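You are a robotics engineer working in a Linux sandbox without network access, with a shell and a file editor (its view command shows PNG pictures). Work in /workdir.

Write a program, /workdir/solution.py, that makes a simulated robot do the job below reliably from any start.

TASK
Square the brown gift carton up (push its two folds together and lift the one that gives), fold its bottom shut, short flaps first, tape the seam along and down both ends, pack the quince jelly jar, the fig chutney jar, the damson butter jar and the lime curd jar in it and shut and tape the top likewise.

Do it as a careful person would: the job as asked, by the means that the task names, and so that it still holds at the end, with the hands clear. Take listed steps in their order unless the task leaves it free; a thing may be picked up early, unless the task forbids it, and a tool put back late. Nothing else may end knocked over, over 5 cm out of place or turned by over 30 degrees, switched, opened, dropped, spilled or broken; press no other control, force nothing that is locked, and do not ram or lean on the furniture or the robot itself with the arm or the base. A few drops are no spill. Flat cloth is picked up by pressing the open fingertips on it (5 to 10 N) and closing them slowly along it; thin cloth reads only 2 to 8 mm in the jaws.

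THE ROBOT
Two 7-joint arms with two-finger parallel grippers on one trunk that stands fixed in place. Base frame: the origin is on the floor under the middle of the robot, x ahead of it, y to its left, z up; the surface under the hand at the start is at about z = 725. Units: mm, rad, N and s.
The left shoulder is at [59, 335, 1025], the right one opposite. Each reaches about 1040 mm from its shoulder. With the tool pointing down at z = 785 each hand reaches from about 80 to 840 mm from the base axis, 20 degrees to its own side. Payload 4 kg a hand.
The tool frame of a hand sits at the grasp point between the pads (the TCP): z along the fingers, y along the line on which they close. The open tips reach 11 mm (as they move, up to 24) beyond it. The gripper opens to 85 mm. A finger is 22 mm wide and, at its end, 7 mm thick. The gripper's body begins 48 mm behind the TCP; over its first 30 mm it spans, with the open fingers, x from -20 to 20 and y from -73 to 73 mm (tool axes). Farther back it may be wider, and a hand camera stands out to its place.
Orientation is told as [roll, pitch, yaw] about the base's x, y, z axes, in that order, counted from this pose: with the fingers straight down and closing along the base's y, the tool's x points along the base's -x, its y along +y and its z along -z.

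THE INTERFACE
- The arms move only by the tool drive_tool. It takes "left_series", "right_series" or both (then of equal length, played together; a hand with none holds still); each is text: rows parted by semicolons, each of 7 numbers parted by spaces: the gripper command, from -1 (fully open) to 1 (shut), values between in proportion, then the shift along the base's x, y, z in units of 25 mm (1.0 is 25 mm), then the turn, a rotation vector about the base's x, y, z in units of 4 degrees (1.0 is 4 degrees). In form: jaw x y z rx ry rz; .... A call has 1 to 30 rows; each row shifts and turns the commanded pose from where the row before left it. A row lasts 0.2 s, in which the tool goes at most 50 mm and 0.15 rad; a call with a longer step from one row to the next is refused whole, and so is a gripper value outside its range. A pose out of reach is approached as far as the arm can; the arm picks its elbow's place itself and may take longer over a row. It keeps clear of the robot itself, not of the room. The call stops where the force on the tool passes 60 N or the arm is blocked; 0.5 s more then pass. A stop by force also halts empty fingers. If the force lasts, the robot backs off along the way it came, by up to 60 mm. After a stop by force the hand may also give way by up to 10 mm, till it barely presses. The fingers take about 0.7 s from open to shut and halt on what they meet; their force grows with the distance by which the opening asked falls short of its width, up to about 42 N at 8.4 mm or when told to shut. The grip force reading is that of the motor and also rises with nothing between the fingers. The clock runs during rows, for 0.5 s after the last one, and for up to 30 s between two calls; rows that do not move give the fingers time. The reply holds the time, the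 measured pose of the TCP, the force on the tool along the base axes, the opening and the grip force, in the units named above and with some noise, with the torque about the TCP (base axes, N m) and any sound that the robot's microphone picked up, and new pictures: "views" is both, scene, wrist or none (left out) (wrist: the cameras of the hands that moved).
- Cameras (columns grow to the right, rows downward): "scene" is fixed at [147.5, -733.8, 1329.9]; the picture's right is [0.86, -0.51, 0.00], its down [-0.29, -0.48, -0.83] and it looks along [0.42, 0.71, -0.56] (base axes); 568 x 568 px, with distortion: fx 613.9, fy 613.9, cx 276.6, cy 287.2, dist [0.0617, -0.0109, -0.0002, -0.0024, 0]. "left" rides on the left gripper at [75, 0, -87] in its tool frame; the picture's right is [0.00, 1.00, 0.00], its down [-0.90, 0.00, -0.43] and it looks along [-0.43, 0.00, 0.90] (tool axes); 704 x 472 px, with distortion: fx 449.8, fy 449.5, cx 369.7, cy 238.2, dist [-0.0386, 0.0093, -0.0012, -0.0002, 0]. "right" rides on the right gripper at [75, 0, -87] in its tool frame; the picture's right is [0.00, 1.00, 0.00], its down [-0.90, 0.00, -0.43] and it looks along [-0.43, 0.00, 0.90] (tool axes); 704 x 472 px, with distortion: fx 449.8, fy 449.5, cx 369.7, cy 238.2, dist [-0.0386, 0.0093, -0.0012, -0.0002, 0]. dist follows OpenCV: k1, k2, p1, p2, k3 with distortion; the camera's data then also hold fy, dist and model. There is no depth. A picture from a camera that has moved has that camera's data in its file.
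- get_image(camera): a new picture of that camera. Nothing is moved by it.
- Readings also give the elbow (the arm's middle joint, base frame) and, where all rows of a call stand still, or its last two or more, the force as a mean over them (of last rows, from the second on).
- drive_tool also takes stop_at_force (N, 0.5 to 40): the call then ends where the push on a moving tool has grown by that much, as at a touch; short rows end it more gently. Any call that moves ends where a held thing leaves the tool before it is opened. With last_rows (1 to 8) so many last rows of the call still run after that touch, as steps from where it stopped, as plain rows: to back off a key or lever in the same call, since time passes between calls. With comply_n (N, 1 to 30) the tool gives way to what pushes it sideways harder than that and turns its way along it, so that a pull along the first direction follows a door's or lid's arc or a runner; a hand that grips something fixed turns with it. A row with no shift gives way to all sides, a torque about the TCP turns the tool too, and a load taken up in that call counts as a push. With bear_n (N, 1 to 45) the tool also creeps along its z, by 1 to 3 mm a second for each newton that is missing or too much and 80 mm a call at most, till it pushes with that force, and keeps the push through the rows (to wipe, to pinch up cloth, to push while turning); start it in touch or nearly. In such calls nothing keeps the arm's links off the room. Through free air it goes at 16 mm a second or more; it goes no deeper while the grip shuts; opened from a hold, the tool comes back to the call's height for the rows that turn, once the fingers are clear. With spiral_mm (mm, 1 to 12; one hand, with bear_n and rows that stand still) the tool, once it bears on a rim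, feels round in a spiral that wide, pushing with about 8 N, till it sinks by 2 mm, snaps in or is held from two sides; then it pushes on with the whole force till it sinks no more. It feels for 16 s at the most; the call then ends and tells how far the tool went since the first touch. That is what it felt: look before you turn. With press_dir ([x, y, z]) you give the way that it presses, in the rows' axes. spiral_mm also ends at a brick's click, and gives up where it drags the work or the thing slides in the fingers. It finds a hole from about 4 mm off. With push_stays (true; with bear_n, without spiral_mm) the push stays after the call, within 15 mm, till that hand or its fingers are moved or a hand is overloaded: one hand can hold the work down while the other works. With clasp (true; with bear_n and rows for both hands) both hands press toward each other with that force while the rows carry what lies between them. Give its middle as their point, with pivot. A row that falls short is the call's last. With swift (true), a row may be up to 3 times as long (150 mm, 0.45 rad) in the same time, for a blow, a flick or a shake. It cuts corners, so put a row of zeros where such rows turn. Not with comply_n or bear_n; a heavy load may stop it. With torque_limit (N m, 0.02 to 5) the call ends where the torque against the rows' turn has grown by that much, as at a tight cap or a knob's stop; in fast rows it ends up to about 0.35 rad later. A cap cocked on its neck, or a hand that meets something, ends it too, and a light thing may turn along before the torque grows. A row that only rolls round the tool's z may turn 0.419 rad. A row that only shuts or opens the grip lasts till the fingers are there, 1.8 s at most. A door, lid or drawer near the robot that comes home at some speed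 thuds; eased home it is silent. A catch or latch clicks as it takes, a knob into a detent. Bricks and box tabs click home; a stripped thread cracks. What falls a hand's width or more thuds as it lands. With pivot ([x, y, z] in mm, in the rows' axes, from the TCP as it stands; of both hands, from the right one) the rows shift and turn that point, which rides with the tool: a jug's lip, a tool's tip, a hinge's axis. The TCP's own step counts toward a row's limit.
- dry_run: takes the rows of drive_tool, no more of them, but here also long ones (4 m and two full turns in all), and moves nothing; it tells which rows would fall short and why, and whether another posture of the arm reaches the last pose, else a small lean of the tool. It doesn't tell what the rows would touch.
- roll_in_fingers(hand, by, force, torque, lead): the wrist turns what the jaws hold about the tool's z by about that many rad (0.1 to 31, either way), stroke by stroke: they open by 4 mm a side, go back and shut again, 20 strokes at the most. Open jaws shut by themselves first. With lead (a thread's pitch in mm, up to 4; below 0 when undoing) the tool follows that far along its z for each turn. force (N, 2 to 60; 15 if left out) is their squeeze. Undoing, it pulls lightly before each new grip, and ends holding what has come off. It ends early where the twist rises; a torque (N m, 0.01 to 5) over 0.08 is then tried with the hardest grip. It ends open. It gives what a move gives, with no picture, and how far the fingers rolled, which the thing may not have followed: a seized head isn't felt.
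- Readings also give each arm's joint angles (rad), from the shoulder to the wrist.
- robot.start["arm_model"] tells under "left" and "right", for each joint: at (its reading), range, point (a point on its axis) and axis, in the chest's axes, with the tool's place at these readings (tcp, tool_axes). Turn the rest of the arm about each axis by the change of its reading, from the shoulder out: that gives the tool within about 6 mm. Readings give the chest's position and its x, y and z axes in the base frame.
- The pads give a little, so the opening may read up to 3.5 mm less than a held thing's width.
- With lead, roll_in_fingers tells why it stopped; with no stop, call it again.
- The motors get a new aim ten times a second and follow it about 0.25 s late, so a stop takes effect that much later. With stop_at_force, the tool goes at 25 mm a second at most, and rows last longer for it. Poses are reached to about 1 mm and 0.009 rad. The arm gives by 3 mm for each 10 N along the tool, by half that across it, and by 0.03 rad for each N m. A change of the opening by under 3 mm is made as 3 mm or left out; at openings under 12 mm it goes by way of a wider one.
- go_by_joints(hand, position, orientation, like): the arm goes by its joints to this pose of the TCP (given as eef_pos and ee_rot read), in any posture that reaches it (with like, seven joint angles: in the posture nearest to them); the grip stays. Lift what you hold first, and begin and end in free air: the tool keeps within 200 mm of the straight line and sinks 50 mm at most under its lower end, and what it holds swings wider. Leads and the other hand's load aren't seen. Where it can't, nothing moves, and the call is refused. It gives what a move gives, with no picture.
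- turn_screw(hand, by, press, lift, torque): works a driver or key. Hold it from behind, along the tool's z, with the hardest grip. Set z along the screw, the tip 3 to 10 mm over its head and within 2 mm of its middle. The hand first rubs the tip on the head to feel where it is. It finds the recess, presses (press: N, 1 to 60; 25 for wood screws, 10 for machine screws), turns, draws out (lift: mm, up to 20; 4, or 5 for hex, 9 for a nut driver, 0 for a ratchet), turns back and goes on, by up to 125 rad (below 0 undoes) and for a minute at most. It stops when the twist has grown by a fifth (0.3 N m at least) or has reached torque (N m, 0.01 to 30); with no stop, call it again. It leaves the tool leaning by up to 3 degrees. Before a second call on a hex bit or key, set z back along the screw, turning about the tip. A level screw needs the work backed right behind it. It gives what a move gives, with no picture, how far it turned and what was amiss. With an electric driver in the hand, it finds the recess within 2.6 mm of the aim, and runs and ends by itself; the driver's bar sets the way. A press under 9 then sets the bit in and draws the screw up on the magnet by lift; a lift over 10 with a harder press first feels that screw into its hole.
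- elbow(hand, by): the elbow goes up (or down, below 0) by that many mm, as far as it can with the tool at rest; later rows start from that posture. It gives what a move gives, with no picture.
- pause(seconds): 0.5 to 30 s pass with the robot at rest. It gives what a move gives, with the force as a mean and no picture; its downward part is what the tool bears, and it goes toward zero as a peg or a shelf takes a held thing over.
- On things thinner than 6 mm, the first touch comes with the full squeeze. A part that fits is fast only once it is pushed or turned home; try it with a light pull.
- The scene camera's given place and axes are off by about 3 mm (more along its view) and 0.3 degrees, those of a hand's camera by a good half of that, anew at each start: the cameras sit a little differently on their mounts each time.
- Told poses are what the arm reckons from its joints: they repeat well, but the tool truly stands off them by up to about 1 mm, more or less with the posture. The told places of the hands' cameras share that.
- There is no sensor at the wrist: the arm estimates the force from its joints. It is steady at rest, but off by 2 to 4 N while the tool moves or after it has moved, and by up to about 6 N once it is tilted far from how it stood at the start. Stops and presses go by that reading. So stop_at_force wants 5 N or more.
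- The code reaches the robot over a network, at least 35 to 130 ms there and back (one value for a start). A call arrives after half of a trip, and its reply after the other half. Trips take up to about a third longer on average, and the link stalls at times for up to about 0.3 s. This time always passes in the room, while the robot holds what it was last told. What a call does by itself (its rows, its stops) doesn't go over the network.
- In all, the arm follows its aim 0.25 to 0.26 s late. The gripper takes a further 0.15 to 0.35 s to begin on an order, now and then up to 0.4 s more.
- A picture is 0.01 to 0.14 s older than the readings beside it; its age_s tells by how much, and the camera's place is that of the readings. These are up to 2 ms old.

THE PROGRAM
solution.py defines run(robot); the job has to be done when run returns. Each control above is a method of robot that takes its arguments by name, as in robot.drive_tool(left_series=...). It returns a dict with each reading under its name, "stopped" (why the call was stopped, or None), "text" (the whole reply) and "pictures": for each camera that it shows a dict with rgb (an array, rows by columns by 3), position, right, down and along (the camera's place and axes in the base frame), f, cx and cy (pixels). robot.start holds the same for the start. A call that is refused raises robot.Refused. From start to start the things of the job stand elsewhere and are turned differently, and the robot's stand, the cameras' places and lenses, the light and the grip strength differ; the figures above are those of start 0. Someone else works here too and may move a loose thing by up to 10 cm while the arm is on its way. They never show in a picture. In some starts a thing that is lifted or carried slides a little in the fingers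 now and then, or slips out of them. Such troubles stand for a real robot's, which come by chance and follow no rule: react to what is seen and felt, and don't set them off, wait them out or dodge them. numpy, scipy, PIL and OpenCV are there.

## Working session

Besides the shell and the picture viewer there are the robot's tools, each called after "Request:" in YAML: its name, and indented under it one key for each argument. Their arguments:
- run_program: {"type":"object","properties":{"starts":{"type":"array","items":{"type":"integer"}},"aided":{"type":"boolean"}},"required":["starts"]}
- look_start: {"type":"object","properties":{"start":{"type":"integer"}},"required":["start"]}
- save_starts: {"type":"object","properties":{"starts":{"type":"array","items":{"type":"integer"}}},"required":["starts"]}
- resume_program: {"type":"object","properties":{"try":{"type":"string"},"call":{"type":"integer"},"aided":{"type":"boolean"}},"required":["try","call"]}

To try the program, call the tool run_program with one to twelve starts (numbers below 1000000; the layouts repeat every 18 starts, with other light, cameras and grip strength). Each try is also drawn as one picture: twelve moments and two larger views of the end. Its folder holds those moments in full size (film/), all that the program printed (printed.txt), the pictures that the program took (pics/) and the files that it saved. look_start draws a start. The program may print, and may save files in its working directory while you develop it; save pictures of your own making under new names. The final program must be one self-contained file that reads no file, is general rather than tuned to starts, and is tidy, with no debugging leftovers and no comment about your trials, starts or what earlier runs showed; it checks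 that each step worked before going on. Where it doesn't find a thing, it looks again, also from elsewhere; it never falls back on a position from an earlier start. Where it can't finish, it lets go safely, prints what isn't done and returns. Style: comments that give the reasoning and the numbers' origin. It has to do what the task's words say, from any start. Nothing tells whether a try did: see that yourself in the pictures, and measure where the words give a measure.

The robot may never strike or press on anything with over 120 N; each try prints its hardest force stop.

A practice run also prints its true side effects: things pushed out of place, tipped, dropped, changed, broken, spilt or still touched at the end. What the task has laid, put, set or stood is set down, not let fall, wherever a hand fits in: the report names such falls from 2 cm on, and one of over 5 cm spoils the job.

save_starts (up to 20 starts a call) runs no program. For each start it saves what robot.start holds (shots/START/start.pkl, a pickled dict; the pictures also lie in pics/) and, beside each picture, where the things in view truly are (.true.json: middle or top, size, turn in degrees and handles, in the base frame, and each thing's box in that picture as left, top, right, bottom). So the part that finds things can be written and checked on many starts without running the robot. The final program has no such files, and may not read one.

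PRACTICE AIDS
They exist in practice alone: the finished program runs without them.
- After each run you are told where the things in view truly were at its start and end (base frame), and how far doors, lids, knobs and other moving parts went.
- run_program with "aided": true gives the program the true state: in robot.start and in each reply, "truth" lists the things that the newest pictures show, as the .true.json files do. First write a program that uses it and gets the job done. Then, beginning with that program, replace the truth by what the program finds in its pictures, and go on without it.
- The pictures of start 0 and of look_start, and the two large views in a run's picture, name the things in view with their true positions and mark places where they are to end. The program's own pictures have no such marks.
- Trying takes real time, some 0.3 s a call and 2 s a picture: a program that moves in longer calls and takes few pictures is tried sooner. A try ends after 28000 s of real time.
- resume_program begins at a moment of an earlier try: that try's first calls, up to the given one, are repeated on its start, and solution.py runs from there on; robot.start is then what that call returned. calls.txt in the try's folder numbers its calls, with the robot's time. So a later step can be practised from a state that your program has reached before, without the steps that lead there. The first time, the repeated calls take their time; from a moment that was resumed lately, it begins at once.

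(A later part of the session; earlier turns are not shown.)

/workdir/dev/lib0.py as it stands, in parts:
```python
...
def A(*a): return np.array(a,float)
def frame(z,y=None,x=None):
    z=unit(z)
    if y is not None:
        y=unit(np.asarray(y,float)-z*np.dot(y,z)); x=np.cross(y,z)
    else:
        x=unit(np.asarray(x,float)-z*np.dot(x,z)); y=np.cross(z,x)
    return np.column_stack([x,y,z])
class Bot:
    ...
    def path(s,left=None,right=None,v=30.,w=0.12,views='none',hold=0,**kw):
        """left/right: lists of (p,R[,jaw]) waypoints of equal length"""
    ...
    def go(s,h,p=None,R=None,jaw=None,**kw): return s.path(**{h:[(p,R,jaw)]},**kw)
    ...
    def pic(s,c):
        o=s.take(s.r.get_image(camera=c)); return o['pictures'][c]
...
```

```bash
cd /workdir/runs/003_start3; ls . pics film; cut -c1-330 printed.txt | head -70; head -c 1500 calls.txt
```

```text
.:
calls.txt
film
film.png
pics
printed.txt
solution.py

film:
00_0s.png
01_0s.png
02_6s.png
03_6s.png
04_11s.png
05_11s.png
06_16s.png
07_16s.png
08_22s.png
09_22s.png
10_23s.png
11_23s.png

pics:
000_left.json
000_left.png
000_right.json
000_right.png
000_scene.json
000_scene.png
001_right.json
001_right.png
002_right.json
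002_right.png
003_right.json
003_right.png
005_right.json
005_right.png
006_right.json
006_right.png
007_right.json
007_right.png
010_right.json
010_right.png
012_right.json
012_right.png
014_left.json
014_left.png
016_left.json
016_left.png
dict_keys(['stopped', 'text', 'clock', 'left_eef_pos', 'left_ee_rot', 'left_force', 'left_wrist_torque', 'left_grip_width', 'left_grip_force', 'left_joint angles', 'left_elbow', 'right_eef_pos', 'right_ee_rot', 'right_force', 'right_wrist_torque', 'right_grip_width', 'right_grip_force', 'right_joint angles', 'right_elbow', 'ches
['Refused', 'start']
start t=0.0 left p=[495.4, 224.0, 1035.7] r=[0.0, 0.0, 0.0] F=[0.0, 0.0, 0.0] T=[0.0, 0.0, 0.0] w=85.2 gf=0.0 q=[-0.454, 0.621, -1.223, 1.44, 0.581, 1.478, 2.382] stop=None
start t=0.0 right p=[510.8, -185.6, 982.6] r=[0.0, 0.0, 0.0] F=[0.0, 0.0, 0.0] T=[0.0, 0.0, 0.0] w=85.2 gf=0.1 q=[-0.201, 0.583, -0.845, 1.477, 0.443, 1.283, 2.452] stop=None
a t=2.8 left p=[495.5, 224.0, 1035.7] r=[0.0, 0.0, 0.0] F=[0.0, -0.1, 0.0] T=[-0.13, 0.04, -0.01] w=85.2 gf=0.0 q=[-0.454, 0.621, -1.223, 1.44, 0.581, 1.48, 2.384] stop=None
a t=2.8 right p=[330.6, -419.7, 900.2] r=[0.004, -0.001, 0.0] F=[1.3, 1.4, -0.6] T=[-0.08, 0.17, -0.1] w=85.2 gf=0.1 q=[-1.274, 0.419, -1.216, 2.197, 0.522, 0.86, 2.873] stop=None
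clock: 2.8
left_eef_pos: [495.5, 224.0, 1035.7]
left_ee_rot: [0.0, 0.0, 0.0]
left_force: [0.0, -0.1, 0.0]
left_wrist_torque: [-0.13, 0.04, -0.01]
left_grip_width: 85.2
left_grip_force: 0.0
left_joint angles: [-0.454, 0.621, -1.223, 1.44, 0.581, 1.48, 2.384]
left_elbow: [271.9, 444.0, 1369.8]
right_eef_pos: [330.6, -419.7, 900.2]
right_ee_rot: [0.004, -0.001, 0.0]
right_force: [1.3, 1.4, -0.6]
right_wrist_torque: [-0.08, 0.17, -0.1]
right_grip_width: 85.2
right_grip_force: 0.1
right_joint angles: [-1.274, 0.419, -1.216, 2.197, 0.522, 0.86, 2.873]
right_elbow: [99.1, -491.0, 1412.1]
right joints allow a turn about the tool's z of: [6.283, -1.222]
chest position: [0.1, -0.1, 1024.8]
chest axes: [[1.0, -0.0001, 0.0], [0.0001, 1.0, 0.0], [0.0, 0.0, 1.0]]
dict_keys(['stopped', 'text', 'clock', 'left_eef_pos', 'left_ee_rot', 'left_force', 'left_wrist_torque', 'left_grip_width', 'left_grip_force', 'left_joint angles', 'left_elbow', 'right_eef_pos', 'right_ee_rot', 'right_force', 'right_wrist_torque', 'right_grip_width', 'right_grip_force', 'right_joint angles', 'right_elbow', "righ
a t=4.5 left p=[495.4, 224.1, 1035.8] r=[0.0, -0.002, 0.0] F=[-0.6, -0.4, 0.1] T=[0.0, 0.07, 0.11] w=85.2 gf=0.1 q=[-0.454, 0.62, -1.223, 1.442, 0.581, 1.478, 2.382] stop=None
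a t=4.5 right p=[450.1, -420.0, 879.8] r=[-0.003, 0.001, 0.0] F=[1.1, 1.2, -0.6] T=[-0.15, 0.13, -0.07] w=85.2 gf=0.1 q=[-0.906, 0.674, -1.037, 1.888, 0.698, 0.997, 2.695] stop=None
a t=5.9 left p=[495.4, 224.0, 1035.8] r=[0.0, -0.002, 0.0] F=[-0.3, -0.6, 0.3] T=[-0.04, 0.11, 0.19] w=85.2 gf=0.1 q=[-0.454, 0.62, -1.223, 1.442, 0.581, 1.478, 2.382] stop=None
a t=5.9 right p=[540.7, -420.1, 850.1] r=[-0.003, 0.003, 0.0] F=[0.6, 0.9, 0.5] T=[-0.13, 0.04, 0.05] w=85.2 gf=0.0 q=[-0.716, 0.852, -0.934, 1.616, 0.761, 1.077, 2.705] stop=None
a t=7.3 left p=[495.3, 224.1, 1035.8] r=[0.0, -0.002, 0.0] F=[-0.2, -0.4, -0.1] T=[-0.08, 0.07, -0.07] w=85.2 gf=0.1 q=[-0.454, 0.62, -1.223, 1.442, 0.581, 1.478, 2.382] stop=None
a t=7.3 right p=[558.9, -430.8, 860.6] r=[0.005, 0.429, -0.004] F=[1.0, 1.4, 0.8] T=[-0.2, -0.07, 0.06] w=85.2 gf=0.1 q=[-0.466, 1.107, -0.829, 0.981, 0.651, 1.731, 2.922] stop=None
a t=9.9 left p=[495.4, 223.9, 1035.7] r=[0.0, 0.0, 0.0] F=[-0.4, -0.4, 0.1] T=[-0.05, 0.13, -0.03] w=85.2 gf=0.0 q=[-0.452, 0.621, -1.222, 1.44, 0.581, 1.48, 2.384] stop=None
a t=9.9 right p=[519.7, -399.5, 858.9] r=[-0.008, 0.0, -1.046] F=[1.3, 0.1, 1.0] T=[0.12, 0.11, -0.07] w=85.2 gf=0.1 q=[-0.569, 0.691, -0.667, 1.693, 0.511, 0.948, 1.799] stop=None
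a t=11.2 left p=[495.4, 223.9, 1035.8] r=[0.0, 0.0, 0.0] F=[-0.3, -0.4, 0.0] T=[0.03, 0.1, -0.08] w=85.2 gf=0.1 q=[-0.452, 0.621, -1.222, 1.44, 0.581, 1.48, 2.382] stop=None
a t=11.2 right p=[521.1, -350.4, 801.4] r=[0.0, -0.345, -1.223] F=[0.3, 1.2, 1.3] T=[-0.01, 0.13, -0.03] w=85.2 gf=0.1 q=[0.072, 0.677, -0.157, 1.888, 0.754, 0.672, 1.107] stop=None
a t=14.0 left p=[495.4, 224.0, 1035.7] r=[0.0, -0.002, 0.0] F=[0.1, -0.6, 0.4] T=[0.12, 0.2, -0.02] w=85.2 gf=0.1 q=[-0.454, 0.621, -1.222, 1.44, 0.581, 1.478, 2.384] stop=None
a t=14.0 right p=[519.5, -349.7, 949.3] r=[0.007, -0.002, 0.002] F=[0.3, 1.5, 0.4] T=[-0.33, 0.12, -0.03] w=85.2 gf=0.1 q=[-0.578, 0.592, -0.845, 1.588, 0.463, 1.173, 2.779] stop=None
a t=16.5 left p=[495.4, 224.1, 1035.8] r=[0.0, -0.002, 0.0] F=[-0.6, -0.6, 0.5] T=[0.05, 0.06, 0.08] w=85.2 gf=0.0 q=[-0.454, 0.62, -1.222, 1.44, 0.581, 1.478, 2.384] stop=None
a t=16.5 right p=[525.1, -418.7, 908.9] r=[-0.007, 0.0, 0.801] F=[2.1, 0.4, 1.3] T=[-0.07, 0.3, -0.04] w=85.2 gf=0.1 q=[-0.77, 1.482, -2.056, 1.606, 1.459, 2.051, 3.058] stop=None
a t=17.3 left p=[495.4, 224.0, 1035.7] r=[0.0, 0.0, 0.0] F=[-0.6, -0.6, 0.6] T=[0.05, 0.06, 0.11] w=85.2 gf=0.1 q=[-0.452, 0.621, -1.222, 1.44, 0.581, 1.478, 2.384] stop=None
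a t=17.3 right p=[523.8, -418.9, 907.5] r=[-0.011, -0.007, 0.81] F=[-0.4, 0.3, 0.5] T=[-0.04, -0.06, -0.11] w=85.2 gf=0.1 q=[-0.777, 1.485, -2.058, 1.62, 1.459, 2.044, 3.063] stop=None
a t=19.2 left p=[495.4, 224.0, 1035.7] r=[0.0, 0.0, 0.0] F=[-0.6, -0.6, 0.6] T=[0.03, 0.05, 0.1] w=85.2 gf=0.0 q=[-0.452, 0.621, -1.222, 1.44, 0.581, 1.478, 2.384] stop=None
a t=19.2 right p=[529.7, -420.1, 950.6] r=[0.005, 0.007, -0.002] F=[1.3, 0.4, 0.9] T=[-0.04, 0.22, -0.01] w=85.2 gf=0.0 q=[-0.855, 1.152, -1.724, 1.504, 1.148, 1.74, 2.423] stop=None
a t=21.6 left p=[559.9, -0.0, 899.3] r=[0.002, -0.611, 0.002] F=[0.8, -0.3, -0.5] T=[-0.15, -0.07, -0.04] w=85.2 gf=0.2 q=[0.328, 0.737, -0.749, 1.726, 1.381, 0.925, 1.333] stop=None
a t=21.6 right p=[530.5, -419.5, 950.7] r=[0.003, 0.007, -0.002] F=[1.4, 0.9, 0.8] T=[-0.13, 0.3, -0.03] w=85.2 gf=0.1 q=[-0.852, 1.152, -1.724, 1.501, 1.15, 1.742, 2.423] stop=None
a t=23.2 left p=[560.6, -130.2, 900.3] r=[0.002, -0.611, 0.002] F=[0.5, -1.3, -0.2] T=[0.04, -0.02, 0.02] w=85.2 gf=0.1 q=[0.588, 0.918, -0.742, 1.332, 1.312, 1.122, 1.438] stop=None
a t=23.2 right p=[530.5, -419.5, 950.7] r=[0.003, 0.007, -0.002] F=[1.2, 1.0, 0.9] T=[-0.14, 0.26, -0.02] w=85.2 gf=0.0 q=[-0.853, 1.152, -1.724, 1.503, 1.15, 1.742, 2.423] stop=None
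27.182654857635498
{'name': 'brown gift carton', 'centre': [415.0, -131.0, 727.0], 'size': [190.0, 96.0, 4.0], 'yaw': -118.0, 'tilt': 0, 'foot_top_z': [725.0, 728.0]}
{'name': 'quince jelly jar', 'centre': [538.0, 220.0, 760.0], 'size': [50.0, 50.0, 62.0], 'yaw': -174.0, 'tilt': 0, 'foot_top_z': [729.0, 791.0]}
{'name': 'brown gift carton inside', 'top': [377.0, -111.0, 798.0], 'size': [178.0, 128.0], 'yaw': -118.0}
{'name': 'fig chutney jar', 'centre': [457.0, 193.0, 760.0], 'size': [50.0, 50.0, 62.0], 'yaw': -165.0, 'tilt': 0, 'foot_top_z': [729.0, 791.0]}
{'name': 'damson butter jar', 'centre': [566.0, 134.0, 760.0], 'size': [50.0, 50.0, 62.0], 'yaw': -156.0, 'tilt': 0, 'foot_top_z': [729.0, 791.0]}
{'name': 'lime curd jar', 'centre': [485.0, 107.0, 760.0], 'size': [50.0, 50.0, 62.0], 'yaw': -147.0, 'tilt': 0, 'foot_top_z': [729.0, 791.0]}
{'name': 'brown gift carton left top flap', 'centre': [497.0, -146.0, 733.0], 'handles': [[521.0, -159.0, 733.0]], 'moves': 'turns', 'axis': [0.47, 0.88, -0.03], 'pivot': [465.0, -129.0, 733.0], 'now': 0.0, 'shut_open': [90.0, 0.0]}
{'name': 'brown gift carton front top flap', 'centre': [489.0, -170.0, 727.0], 'handles': [[513.0, -183.0, 727.0]], 'moves': 'turns', 'axis': [-0.47, -0.88, 0.0], 'pivot': [457.0, -153.0, 727.0], 'now': 0.0, 'shut_open': [90.0, 0.0]}
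{'name': 'brown gift carton left wall', 'centre': [426.0, -109.0, 733.0], 'moves': 'turns', 'axis': [-0.88, 0.47, 0.0], 'pivot': [394.0, -171.0, 734.0], 'now': 2.0, 'shut_open': [90.0, 0.0]}
{'name': 'brown gift carton back top flap', 'centre': [424.0, -294.0, 736.0], 'handles': [[448.0, -306.0, 736.0]], 'moves': 'turns', 'axis': [0.47, 0.88, 0.0], 'pivot': [392.0, -277.0, 736.0], 'now': 0.0, 'shut_open': [90.0, 0.0]}
{'name': 'brown gift carton back wall', 'centre': [349.0, -255.0, 736.0], 'moves': 'turns', 'axis': [-0.88, 0.47, 0.0], 'pivot': [305.0, -339.0, 734.0], 'now': 178.0, 'shut_open': [90.0, 0.0]}
{'name': 'yellow jar tray', 'centre': [512.0, 163.0, 731.0], 'size': [190.0, 200.0, 12.0], 'yaw': -162.0, 'tilt': 0, 'foot_top_z': [725.0, 737.0]}
{'name': 'brown gift carton left bottom flap', 'centre': [356.0, -71.0, 733.0], 'handles': [[321.0, -78.0, 734.0]], 'moves': 'turns', 'axis': [-0.47, -0.88, 0.03], 'pivot': [387.0, -88.0, 733.0], 'now': 0.0, 'shut_open': [90.0, 0.0]}
{'name': 'brown gift carton front bottom flap', 'centre': [340.0, -92.0, 727.0], 'handles': [[331.0, -52.0, 727.0]], 'moves': 'turns', 'axis': [0.47, 0.88, 0.0], 'pivot': [372.0, -108.0, 727.0], 'now': 0.0, 'shut_open': [90.0, 0.0]}
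{'name': 'parcel leaflet', 'centre': [771.0, -58.0, 858.0], 'size': [420.0, 193.0, 265.0], 'yaw': -89.0, 'tilt': 0, 'foot_top_z': [725.0, 990.0]}
{'name': 'red tape gun', 'centre': [429.0, -421.0, 754.0], 'size': [307.0, 125.0, 58.0], 'yaw': -14.0, 'tilt': 0, 'foot_top_z': [725.0, 783.0], 'handles': [[334.0, -415.0, 754.0]]}
{'name': 'brown gift carton right top flap', 'centre': [408.0, -314.0, 729.0], 'handles': [[432.0, -327.0, 729.0]], 'moves': 'turns', 'axis': [-0.47, -0.88, 0.03], 'pivot': [377.0, -297.0, 729.0], 'now': -0.0, 'shut_open': [90.0, 0.0]}
{'name': 'brown gift carton right wall', 'centre': [338.0, -277.0, 729.0], 'moves': 'turns', 'axis': [-0.88, 0.47, 0.0], 'pivot': [370.0, -215.0, 728.0], 'now': 2.0, 'shut_open': [90.0, 0.0]}
{'name': 'brown gift carton right bottom flap', 'centre': [267.0, -240.0, 729.0], 'handles': [[253.0, -207.0, 728.0]], 'moves': 'turns', 'axis': [0.47, 0.88, -0.03], 'pivot': [298.0, -256.0, 729.0], 'now': -0.0, 'shut_open': [90.0, 0.0]}
{'name': 'brown gift carton back bottom flap', 'centre': [275.0, -215.0, 736.0], 'handles': [[237.0, -230.0, 736.0]], 'moves': 'turns', 'axis': [-0.47, -0.88, 0.0], 'pivot': [307.0, -232.0, 736.0], 'now': 0.0, 'shut_open': [90.0, 0.0]}
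1 2.8 s drive_tool
2 4.5 s drive_tool
3 5.9 s drive_tool
4 7.3 s drive_tool
5 9.9 s drive_tool
6 11.2 s drive_tool
7 14.0 s drive_tool
8 16.5 s drive_tool
9 17.3 s drive_tool
10 19.2 s drive_tool
11 21.6 s drive_tool
12 23.2 s drive_tool
```

```bash
cd /workdir; cat > dev/mont.py <<'EOF'
import sys,cv2,numpy as np,os
# mont.py out cols scale files...
out,cols,sc=sys.argv[1],int(sys.argv[2]),float(sys.argv[3]); fs=sys.argv[4:]
ims=[]
for f in fs:
    im=cv2.imread(f); im=cv2.resize(im,None,fx=sc,fy=sc,interpolation=cv2.INTER_AREA if sc<1 else cv2.INTER_CUBIC)
    cv2.putText(im,os.path.basename(f)[:-4],(5,18),0,0.6,(0,255,255),2); ims.append(im)
H=max(i.shape[0] for i in ims); W=max(i.shape[1] for i in ims)
rows=(len(ims)+cols-1)//cols
M=np.zeros((rows*H,cols*W,3),np.uint8)
for k,i in enumerate(ims): M[k//cols*H:k//cols*H+i.shape[0],k%cols*W:k%cols*W+i.shape[1]]=i
cv2.imwrite(out,M)
EOF
P=runs/003_start3/pics; python3 dev/mont.py tmp/m.png 2 1 $P/002_right.png $P/003_right.png $P/005_right.png $P/006_right.png $P/007_right.png $P/010_right.png;  python3 dev/mont.py tmp/m2.png 2 1 $P/014_left.png $P/016_left.png
```

```text
(no output)
```

View /workdir/tmp/m.png

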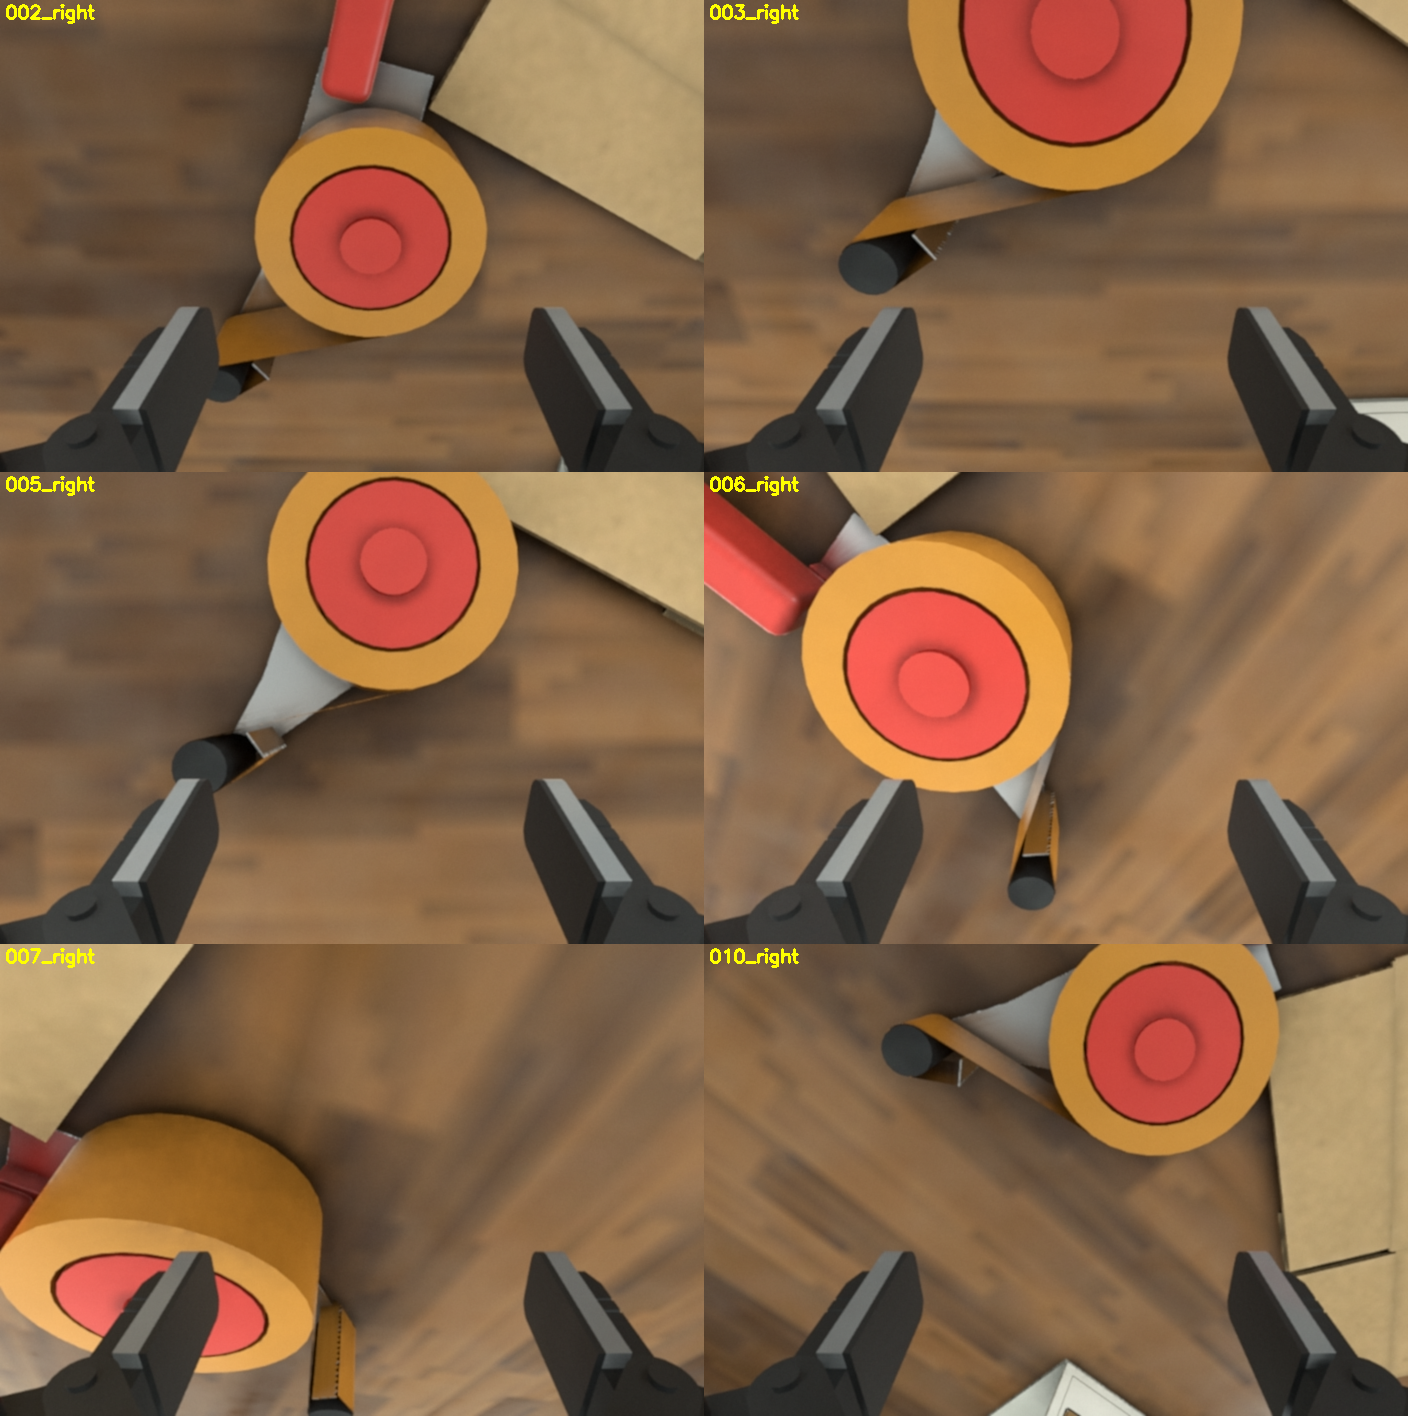

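View /workdir/tmp/m2.png

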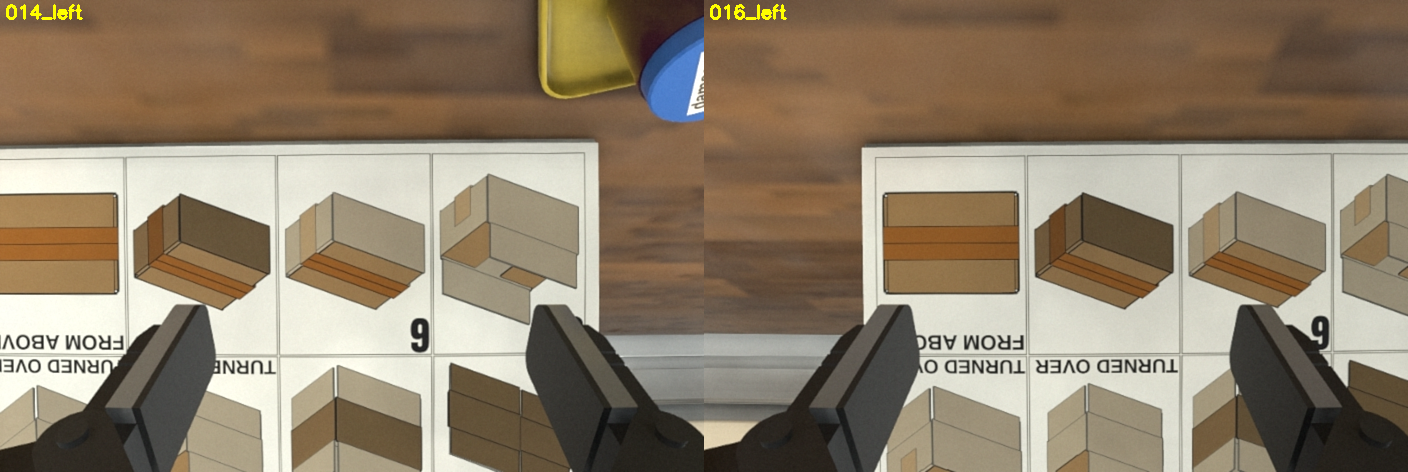

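```bash
cd /workdir; cat > dev/vis0.py <<'EOF'
import json,cv2,numpy as np
def load(f):
    f=f[:-4] if f.endswith('.png') else f
    c=json.load(open(f+'.json')); c={k:(np.array(v) if isinstance(v,list) else v) for k,v in c.items()}
    c['rgb']=cv2.imread(f+'.png')[:,:,::-1].copy(); return c
def Kof(c): return np.array([[c['f'],0,c['cx']],[0,c['fy'],c['cy']],[0,0,1.]])
def Rof(c): return np.array([c['right'],c['down'],c['along']])
def project(c,P):
    P=np.asarray(P,float); sh=P.shape[:-1]; q=(P.reshape(-1,3)-c['position'])@Rof(c).T
    x=q[:,0]/q[:,2]; y=q[:,1]/q[:,2]; k1,k2,p1,p2,k3=c['dist']; r2=x*x+y*y; d=1+k1*r2+k2*r2*r2+k3*r2**3
    u=c['f']*(x*d+2*p1*x*y+p2*(r2+2*x*x))+c['cx']; v=c['fy']*(y*d+p1*(r2+2*y*y)+2*p2*x*y)+c['cy']
    bad=(q[:,2]<1)|(r2>2); u[bad]=-1e4; v[bad]=-1e4
    return np.stack([u,v],-1).reshape(*sh,2)
def ray(c,uv):
    n=cv2.undistortPoints(np.asarray(uv,float).reshape(-1,1,2),Kof(c),np.asarray(c['dist'],float)).reshape(-1,2)
    d=np.c_[n,np.ones(len(n))]@Rof(c); return d/np.linalg.norm(d,axis=1)[:,None]
def onz(c,uv,z):
    d=ray(c,uv); return c['position']+d*((z-c['position'][2])/d[:,2])[:,None]
def tri(obs):
    M=np.zeros((3,3)); b=np.zeros(3)
    for c,uv in obs:
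        d=ray(c,[uv])[0]; N=np.eye(3)-np.outer(d,d); M+=N; b+=N@c['position']
    return np.linalg.solve(M,b)
def ortho(c,o,ex,ey,xr,yr,s):
    X,Y=np.meshgrid(np.arange(xr[0],xr[1],1/s),np.arange(yr[1],yr[0],-1/s))
    uv=project(c,np.asarray(o)+X[...,None]*np.asarray(ex)+Y[...,None]*np.asarray(ey)).astype(np.float32)
    return cv2.remap(c['rgb'],uv[...,0],uv[...,1],cv2.INTER_CUBIC)
def grid(im,xr,yr,s,st=10):
    im=im.copy()
    for x in range(int(np.ceil(xr[0]/st))*st,int(xr[1]),st):
        for y in range(int(np.ceil(yr[0]/st))*st,int(yr[1]),st):
            cv2.circle(im,(int(round((x-xr[0])*s)),int(round((yr[1]-y)*s))),1,(0,255,255),-1)
        cv2.putText(im,str(x),(int((x-xr[0])*s)-10,12),0,0.35,(255,255,255),1)
    for y in range(int(np.ceil(yr[0]/st))*st,int(yr[1]),st): cv2.putText(im,str(y),(0,int((yr[1]-y)*s)+4),0,0.35,(255,255,255),1)
    return im
EOF
python3 -c "
import sys; sys.path.insert(0,'dev')
from vis0 import *
P='runs/003_start3/pics/'
a=np.radians(-14); ex=np.array([np.cos(a),np.sin(a),0]); ey=np.array([-np.sin(a),np.cos(a),0])
ims=[]
for n in ['003','005','006','010']:
    c=load(P+n+'_right'); xr=(90,175); yr=(-65,10)
    ims.append(grid(ortho(c,[429,-421,779],ex,ey,xr,yr,8),xr,yr,8))
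cv2.imwrite('tmp/m.png',np.vstack([np.hstack(ims[:2]),np.hstack(ims[2:])])[:,:,::-1])
ims=[]
for n,z in [('001',768),('002',779),('002',728)]:
    c=load(P+n+'_right'); xr=(-170,170); yr=(-70,70)
    ims.append(grid(ortho(c,[429,-421,z],ex,ey,xr,yr,3),xr,yr,3))
cv2.imwrite('tmp/m2.png',np.vstack(ims)[:,:,::-1])
"
```

```text
(no output)
```

View /workdir/tmp/m.png

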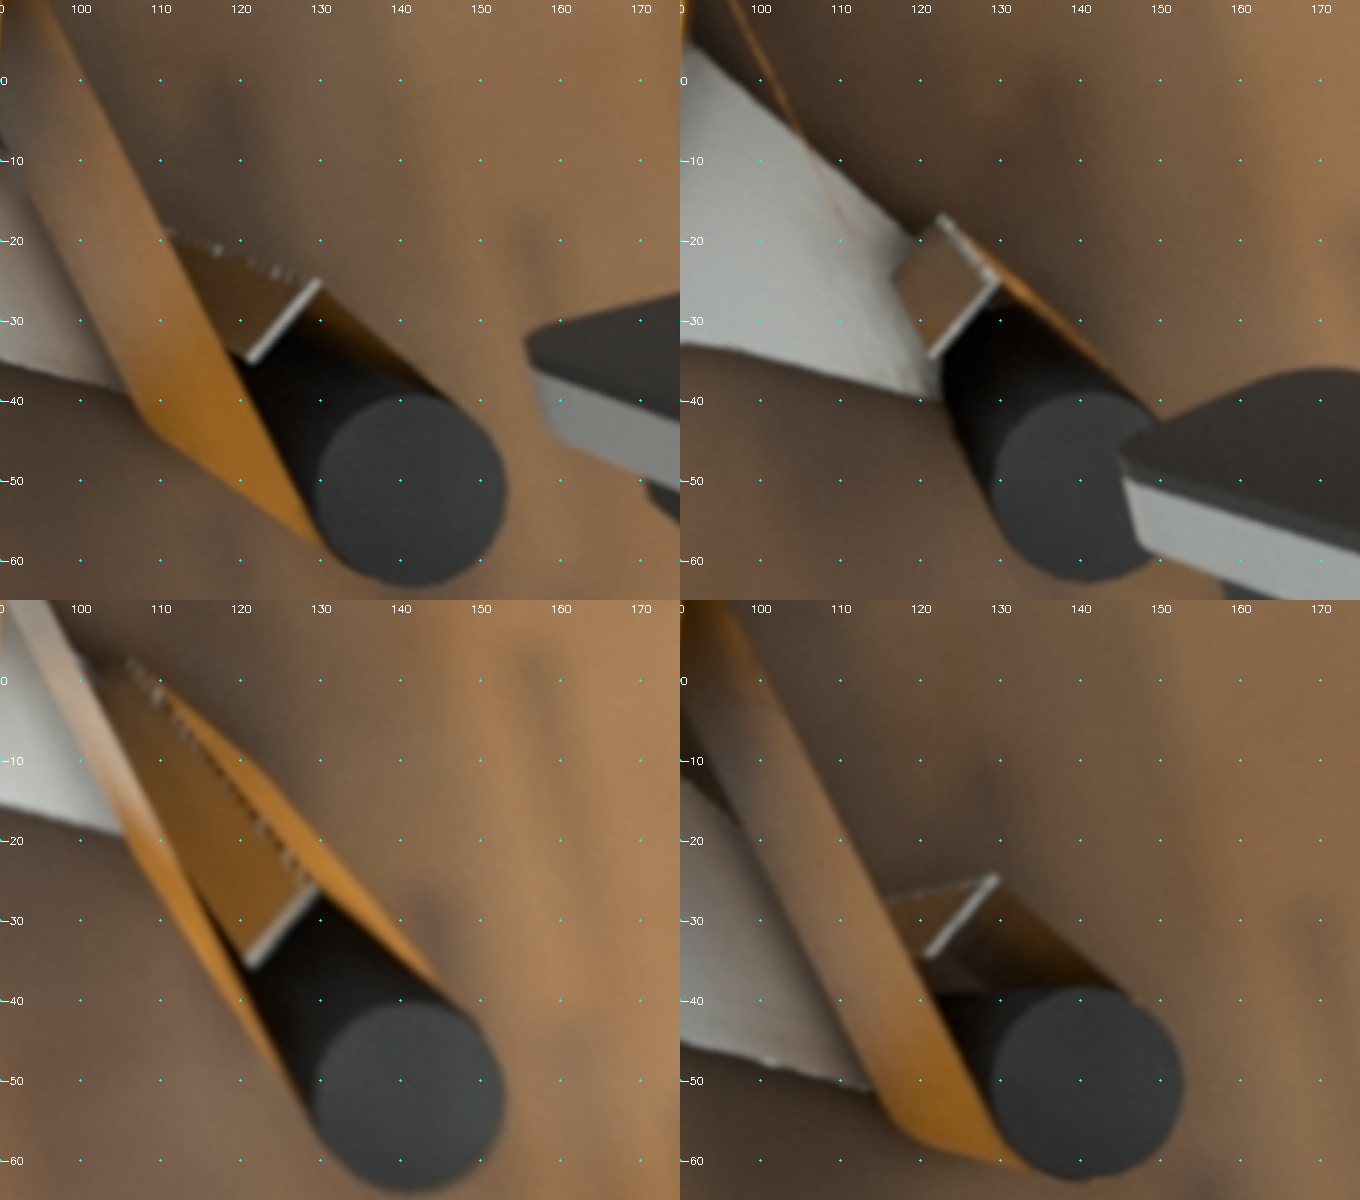

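View /workdir/tmp/m2.png

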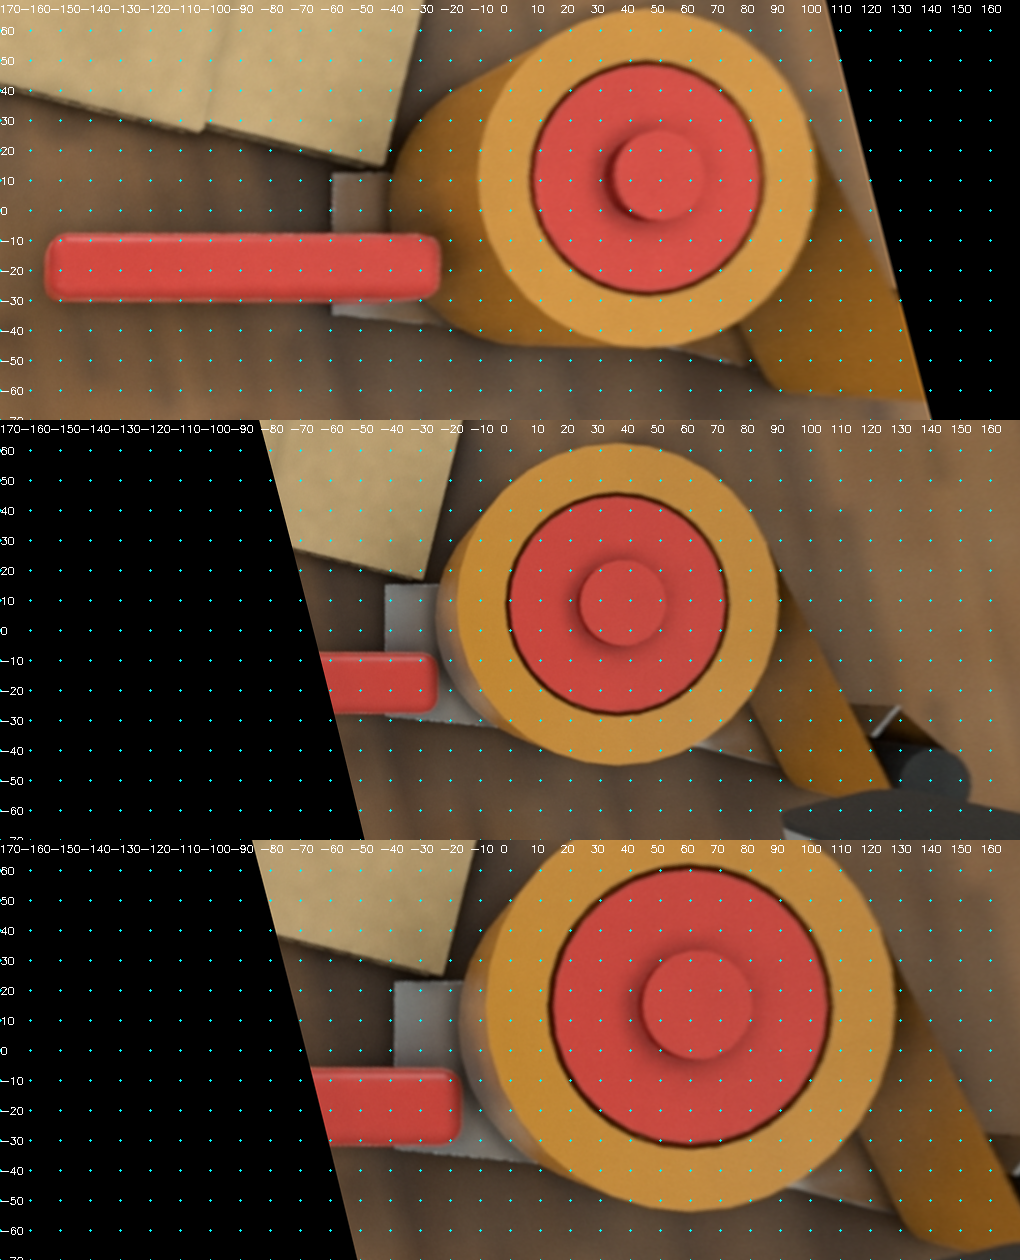

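```bash
cd /workdir/dev; cat >> lib0.py <<'EOF'
P_='brown gift carton'
def angs(b):
    T=b.truth; s=''
    c=T.get(P_)
    if c: s+=f"c={c['centre']} yaw={c['yaw']} tilt={c['tilt']} "
    for n in('left wall','right wall','back wall'):
        if P_+' '+n in T: s+=f"{n[0].upper()}W={T[P_+' '+n]['now']:.0f} "
    for e in('bottom','top'):
        s+=e[0]+':'+','.join(f"{T[k]['now']:.0f}" if k in T else '?' for k in [f'{P_} {n} {e} flap' for n in('left','right','front','back')])+' '
    return s
def brief(b,tag='',hands=('left','right')):
    o=b.last
    print(f"{tag} t={o['clock']} "+' '.join(f"{h[0].upper()} p={np.round(o[h+'_eef_pos']).astype(int).tolist()} F={o[h+'_force']} w={o[h+'_grip_width']:.0f}" for h in hands),angs(b))
EOF
cat > e2.py <<'EOF'
def run(robot):
    b=Bot(robot); t0=time.time()
    c=b.truth[P_]; a=np.radians(c['yaw']); u=A(np.cos(a),np.sin(a),0); v=A(-np.sin(a),np.cos(a),0); Z=A(0,0,1)
    O=A(*c['centre'][:2],725)
    R=frame(-Z,y=-u)
    tipz=24+1.5
    pl=O+u*(-95-7-8)+Z*tipz; pr=O+u*(237+7+8)+Z*tipz
    b.path(left=[(pl+Z*80,R,1)],right=[(pr+Z*80,R,1)],views='both'); brief(b,'above')
    b.go('left',pl-Z*6,stop_at_force=6); brief(b,'ltouch')
    b.go('right',pr-Z*6,stop_at_force=6); brief(b,'rtouch')
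    b.path(left=[(pl,R)],right=[(pr,R)],views='both'); brief(b,'down')
    for k in range(1,8):
        b.path(left=[(pl+u*(1+1.5*k),R)],right=[(pr-u*(1+1.5*k),R)],v=2,hold=2); brief(b,f'push{k}')
    b.pic('scene'); brief(b)
    B=O+u*95
    pl=pl+u*11.5; r0=(pr-u*11.5-B)@u-7
    for th in [6,10,15,20,30,40,50,60]:
        t=np.radians(th); p=B+u*(r0*np.cos(t)+7)+Z*(tipz+r0*np.sin(t)-5)
        b.path(left=[(pl,R)],right=[(p,R)],v=5,hold=2,views='scene' if th in(15,30,60) else 'none'); brief(b,f'lift{th}')
    print(time.time()-t0)
EOF
cat lib0.py e2.py > ../solution.py
```

```text
(no output)
```

Request:
run_program:
  starts: [17]
  aided: true

```text
start 17: the program ran to its end; ended at 38 s after 20 calls; force stops 0; side effects: none; picture: runs/004_start17/film.png
truly, at the start (base frame, mm): brown gift carton middle [478.0, -160.0, 727.0], turned -97.0 degrees; quince jelly jar middle [424.0, 155.0, 760.0], turned -123.0 degrees; brown gift carton inside top [436.0, -154.0, 798.0], turned -97.0 degrees; fig chutney jar middle [393.0, 75.0, 760.0], turned -114.0 degrees; damson butter jar middle [508.0, 123.0, 760.0], turned -105.0 degrees; lime curd jar middle [476.0, 42.0, 760.0], turned -96.0 degrees; yellow jar tray middle [450.0, 99.0, 731.0], turned -111.0 degrees; brown gift carton back wall middle [460.0, -298.0, 736.0], turned to 178.0 degrees (shut 90.0, open 0.0); brown gift carton left wall middle [481.0, -135.0, 733.0], turned to 2.0 degrees (shut 90.0, open 0.0); brown gift carton left top flap middle [560.0, -145.0, 733.0], turned to 0.0 degrees (shut 90.0, open 0.0); brown gift carton back top flap middle [543.0, -309.0, 736.0], turned to 0.0 degrees (shut 90.0, open 0.0); brown gift carton front top flap middle [561.0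, -171.0, 727.0], turned to 0.0 degrees (shut 90.0, open 0.0); brown gift carton right wall middle [457.0, -324.0, 729.0], turned to 2.0 degrees (shut 90.0, open 0.0); brown gift carton right top flap middle [536.0, -334.0, 729.0], turned to -0.0 degrees (shut 90.0, open 0.0); brown gift carton left bottom flap middle [402.0, -124.0, 733.0], turned to 0.0 degrees (shut 90.0, open 0.0); brown gift carton back bottom flap middle [377.0, -288.0, 736.0], turned to 0.0 degrees (shut 90.0, open 0.0)
truly, at the end (base frame, mm): brown gift carton middle [478.0, -139.0, 727.0], turned -100.0 degrees; quince jelly jar middle [424.0, 155.0, 760.0], turned -123.0 degrees; fig chutney jar middle [393.0, 75.0, 760.0], turned -114.0 degrees; lime curd jar middle [476.0, 42.0, 760.0], turned -96.0 degrees; brown gift carton left wall middle [482.0, -114.0, 733.0], turned to 2.0 degrees (shut 90.0, open 0.0); brown gift carton left top flap middle [561.0, -127.0, 733.0], turned to 0.1 degrees (shut 90.0, open 0.0); brown gift carton left bottom flap middle [403.0, -101.0, 733.0], turned to 0.1 degrees (shut 90.0, open 0.0); brown gift carton front top flap middle [561.0, -153.0, 727.0], turned to 0.0 degrees (shut 90.0, open 0.0); brown gift carton front bottom flap middle [395.0, -125.0, 727.0], turned to 0.0 degrees (shut 90.0, open 0.0); yellow jar tray middle [450.0, 99.0, 731.0], turned -111.0 degrees; brown gift carton right wall middle [450.0, -302.0, 729.0], turned to 2.0 degrees (shut 90.0, open 0.0); brown gift carton back wall middle [455.0, -277.0, 736.0], turned to 178.0 degrees (shut 90.0, open 0.0); brown gift carton right bottom flap middle [372.0, -288.0, 729.0], turned to 0.1 degrees (shut 90.0, open 0.0); brown gift carton back bottom flap middle [372.0, -263.0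, 735.0], turned to 0.3 degrees (shut 90.0, open 0.0); brown gift carton right top flap middle [529.0, -315.0, 729.0], turned to 0.1 degrees (shut 90.0, open 0.0); brown gift carton back top flap middle [537.0, -291.0, 735.0], turned to 0.3 degrees (shut 90.0, open 0.0)
truly, parts that move: brown gift carton back wall turns from 90 (shut) to 0 (open) degrees: 178 at the start, 178 to 178 on the way, 178 at the end; brown gift carton left wall turns from 90 (shut) to 0 (open) degrees: 2 at the start, 2 to 2.1 on the way, 2 at the end; brown gift carton left top flap turns from 90 (shut) to 0 (open) degrees: 0 at the start, 0 to 0.1 on the way, 0.1 at the end; brown gift carton back top flap turns from 90 (shut) to 0 (open) degrees: 0 at the start, 0 to 0.3 on the way, 0.3 at the end; brown gift carton front top flap turns from 90 (shut) to 0 (open) degrees: 0 at the start, 0 to 0 on the way, 0 at the end; brown gift carton right wall turns from 90 (shut) to 0 (open) degrees: 2 at the start, 2 to 2 on the way, 2 at the end; brown gift carton right top flap turns from 90 (shut) to 0 (open) degrees: -0 at the start, -0 to 0.1 on the way, 0.1 at the end; brown gift carton left bottom flap turns from 90 (shut) to 0 (open) degrees: 0 at the start, 0 to 0.1 on the way, 0.1 at the end
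0 t:0,-0,0,0 
push5 t=18.7 L p=[492, -57, 751] F=[0.9, 2.5, 2.5] w=0 R p=[448, -402, 751] F=[0.4, -2.3, 1.7] w=0 c=[479.0, -157.0, 727.0] yaw=-98.0 tilt=0 LW=2 RW=2 BW=178 b:0,-0,0,0 t:0,-0,0,0 
push6 t=20.0 L p=[491, -58, 751] F=[0.9, 8.1, 4.4] w=0 R p=[449, -402, 751] F=[0.1, -4.9, 3.1] w=0 c=[479.0, -157.0, 727.0] yaw=-97.0 tilt=0 LW=2 RW=2 BW=178 b:0,-0,0,0 t:0,-0,0,0 
push7 t=21.6 L p=[491, -59, 751] F=[1.6, 13.2, 5.8] w=0 R p=[448, -402, 751] F=[0.0, -10.7, 3.1] w=0 c=[479.0, -157.0, 727.0] yaw=-98.0 tilt=0 LW=2 RW=2 BW=178 b:0,-0,0,0 t:0,-0,0,0 
 t=21.6 L p=[491, -59, 751] F=[1.6, 13.2, 5.8] w=0 R p=[448, -402, 751] F=[0.0, -10.7, 3.1] w=0 c=[479.0, -157.0, 727.0] yaw=-98.0 tilt=0 LW=2 RW=2 BW=178 b:0,-0,0,0 t:0,-0,0,0 
lift6 t=23.2 L p=[491, -59, 751] F=[2.1, 17.6, 6.4] w=0 R p=[448, -402, 759] F=[-0.2, -16.7, 1.2] w=0 c=[479.0, -157.0, 729.0] yaw=-98.0 tilt=1 LW=2 RW=2 BW=178 b:0,-0,0,0 t:0,-0,0,0 
lift10 t=24.8 L p=[491, -59, 751] F=[1.7, 24.1, 9.0] w=0 R p=[448, -401, 770] F=[-2.3, -22.4, 1.8] w=0 c=[479.0, -157.0, 732.0] yaw=-98.0 tilt=3 LW=2 RW=2 BW=178 b:0,-0,0,0 t:0,-0,0,0 
lift15 t=26.4 L p=[491, -58, 751] F=[0.9, 27.4, 10.2] w=0 R p=[448, -399, 783] F=[-2.4, -32.1, 3.9] w=0 c=[479.0, -157.0, 736.0] yaw=-98.0 tilt=6 LW=2 RW=2 BW=178 b:0,-0,0,0 t:0,-0,0,0 
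lift20 t=27.9 L p=[491, -58, 751] F=[2.8, 32.2, 11.8] w=0 R p=[449, -397, 794] F=[-3.0, -41.4, 6.9] w=0 c=[479.0, -155.0, 739.0] yaw=-98.0 tilt=8 LW=2 RW=2 BW=178 b:0,-0,0,0 t:0,-0,0,0 
lift30 t=30.1 L p=[492, -55, 752] F=[7.0, 34.0, 13.1] w=0 R p=[440, -389, 816] F=[-4.0, -42.1, 9.2] w=0 c=[477.0, -152.0, 745.0] yaw=-99.0 tilt=11 LW=2 RW=2 BW=178 b:0,-0,0,0 t:0,-0,0,0 
STOPPED stopped in row 9 (right hand): the arm was blocked (hand on something outside); the commanded pose is now the measured one
lift40 t=32.3 L p=[492, -53, 752] F=[1.0, 4.9, 1.6] w=0 R p=[432, -382, 836] F=[1.7, -3.3, 0.8] w=0 c=[474.0, -149.0, 751.0] yaw=-101.0 tilt=15 LW=2 RW=2 BW=178 b:0,-0,0,0 t:0,-0,0,0 
lift50 t=35.1 L p=[496, -44, 752] F=[1.6, 27.5, 11.0] w=0 R p=[453, -368, 855] F=[-2.1, -33.6, 12.6] w=0 c=[483.0, -139.0, 757.0] yaw=-98.0 tilt=18 LW=2 RW=2 BW=178 b:0,-0,0,0 t:0,-0,0,0 
STOPPED stopped in row 10 (left hand): the arm was blocked (hand on something outside); the commanded pose is now the measured one
lift60 t=38.2 L p=[495, -38, 753] F=[-0.1, -0.1, -0.2] w=0 R p=[434, -352, 868] F=[0.4, 0.1, 0.3] w=0 c=[478.0, -139.0, 727.0] yaw=-100.0 tilt=0 LW=2 RW=2 BW=178 b:0,0,0,0 t:0,0,0,0 
65.76842093467712
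```

```bash
cd /workdir/runs/004_start17; head -9 printed.txt | cut -c1-200; ls pics | grep png | tr '\n' ' '; cd /workdir;  P=runs/004_start17/pics; python3 dev/mont.py tmp/m.png 3 0.9 $(ls $P/*.png | tail -8 | head -6)
```

```text
above t=2.8 L p=[492, -52, 831] F=[1.5, 1.7, 1.0] w=0 R p=[447, -410, 830] F=[0.6, 0.7, 0.7] w=0 c=[478.0, -160.0, 727.0] yaw=-97.0 tilt=0 LW=2 RW=2 BW=178 b:0,-0,0,0 t:0,-0,0,0 
STOPPED stopped in row 3 (left hand): the force on the tool changed by as much as was asked; the commanded pose now lies on the row's line, as far along as the tool got
ltouch t=7.2 L p=[490, -50, 749] F=[1.9, 1.8, 2.2] w=0 R p=[447, -410, 831] F=[0.6, 0.8, 0.7] w=0 c=[478.0, -160.0, 727.0] yaw=-97.0 tilt=0 LW=2 RW=2 BW=178 b:0,-0,0,0 t:0,-0,0,0 
STOPPED stopped in row 3 (right hand): the force on the tool changed by as much as was asked; the commanded pose now lies on the row's line, as far along as the tool got
rtouch t=11.4 L p=[491, -50, 749] F=[1.5, 1.4, 1.4] w=0 R p=[447, -410, 749] F=[2.0, 1.2, 2.4] w=0 c=[478.0, -160.0, 727.0] yaw=-97.0 tilt=0 LW=2 RW=2 BW=178 b:0,-0,0,0 t:0,-0,0,0 
down t=12.1 L p=[492, -51, 751] F=[1.2, 0.2, 0.5] w=0 R p=[448, -411, 750] F=[1.6, 1.0, 0.9] w=0 c=[478.0, -160.0, 727.0] yaw=-97.0 tilt=0 LW=2 RW=2 BW=178 b:0,-0,0,0 t:0,-0,0,0 
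push1 t=13.5 L p=[491, -54, 750] F=[0.5, 1.1, -1.5] w=0 R p=[448, -407, 751] F=[2.0, 0.8, 1.1] w=0 c=[478.0, -160.0, 727.0] yaw=-97.0 tilt=0 LW=2 RW=2 BW=178 b:0,-0,0,0 t:0,-0,0,0 
push2 t=14.7 L p=[491, -54, 751] F=[0.6, 1.2, -0.9] w=0 R p=[447, -406, 751] F=[1.7, 0.3, 1.1] w=0 c=[478.0, -160.0, 727.0] yaw=-97.0 tilt=0 LW=2 RW=2 BW=178 b:0,-0,0,0 t:0,-0,0,0 
push3 t=16.1 L p=[491, -56, 750] F=[1.0, 0.4, 0.9] w=0 R p=[449, -405, 751] F=[2.5, 0.3, 1.2] w=0 c=[478.0, -160.0, 727.0] yaw=-97.0 tilt=0 LW=2 RW=2 BW=178 b:0,-0,0,0 t:0,-0,0,0 
000_left.png 000_right.png 000_scene.png 001_left.png 001_right.png 001_scene.png 005_left.png 005_right.png 005_scene.png 014_scene.png 017_scene.png 019_scene.png 023_scene.png 
```

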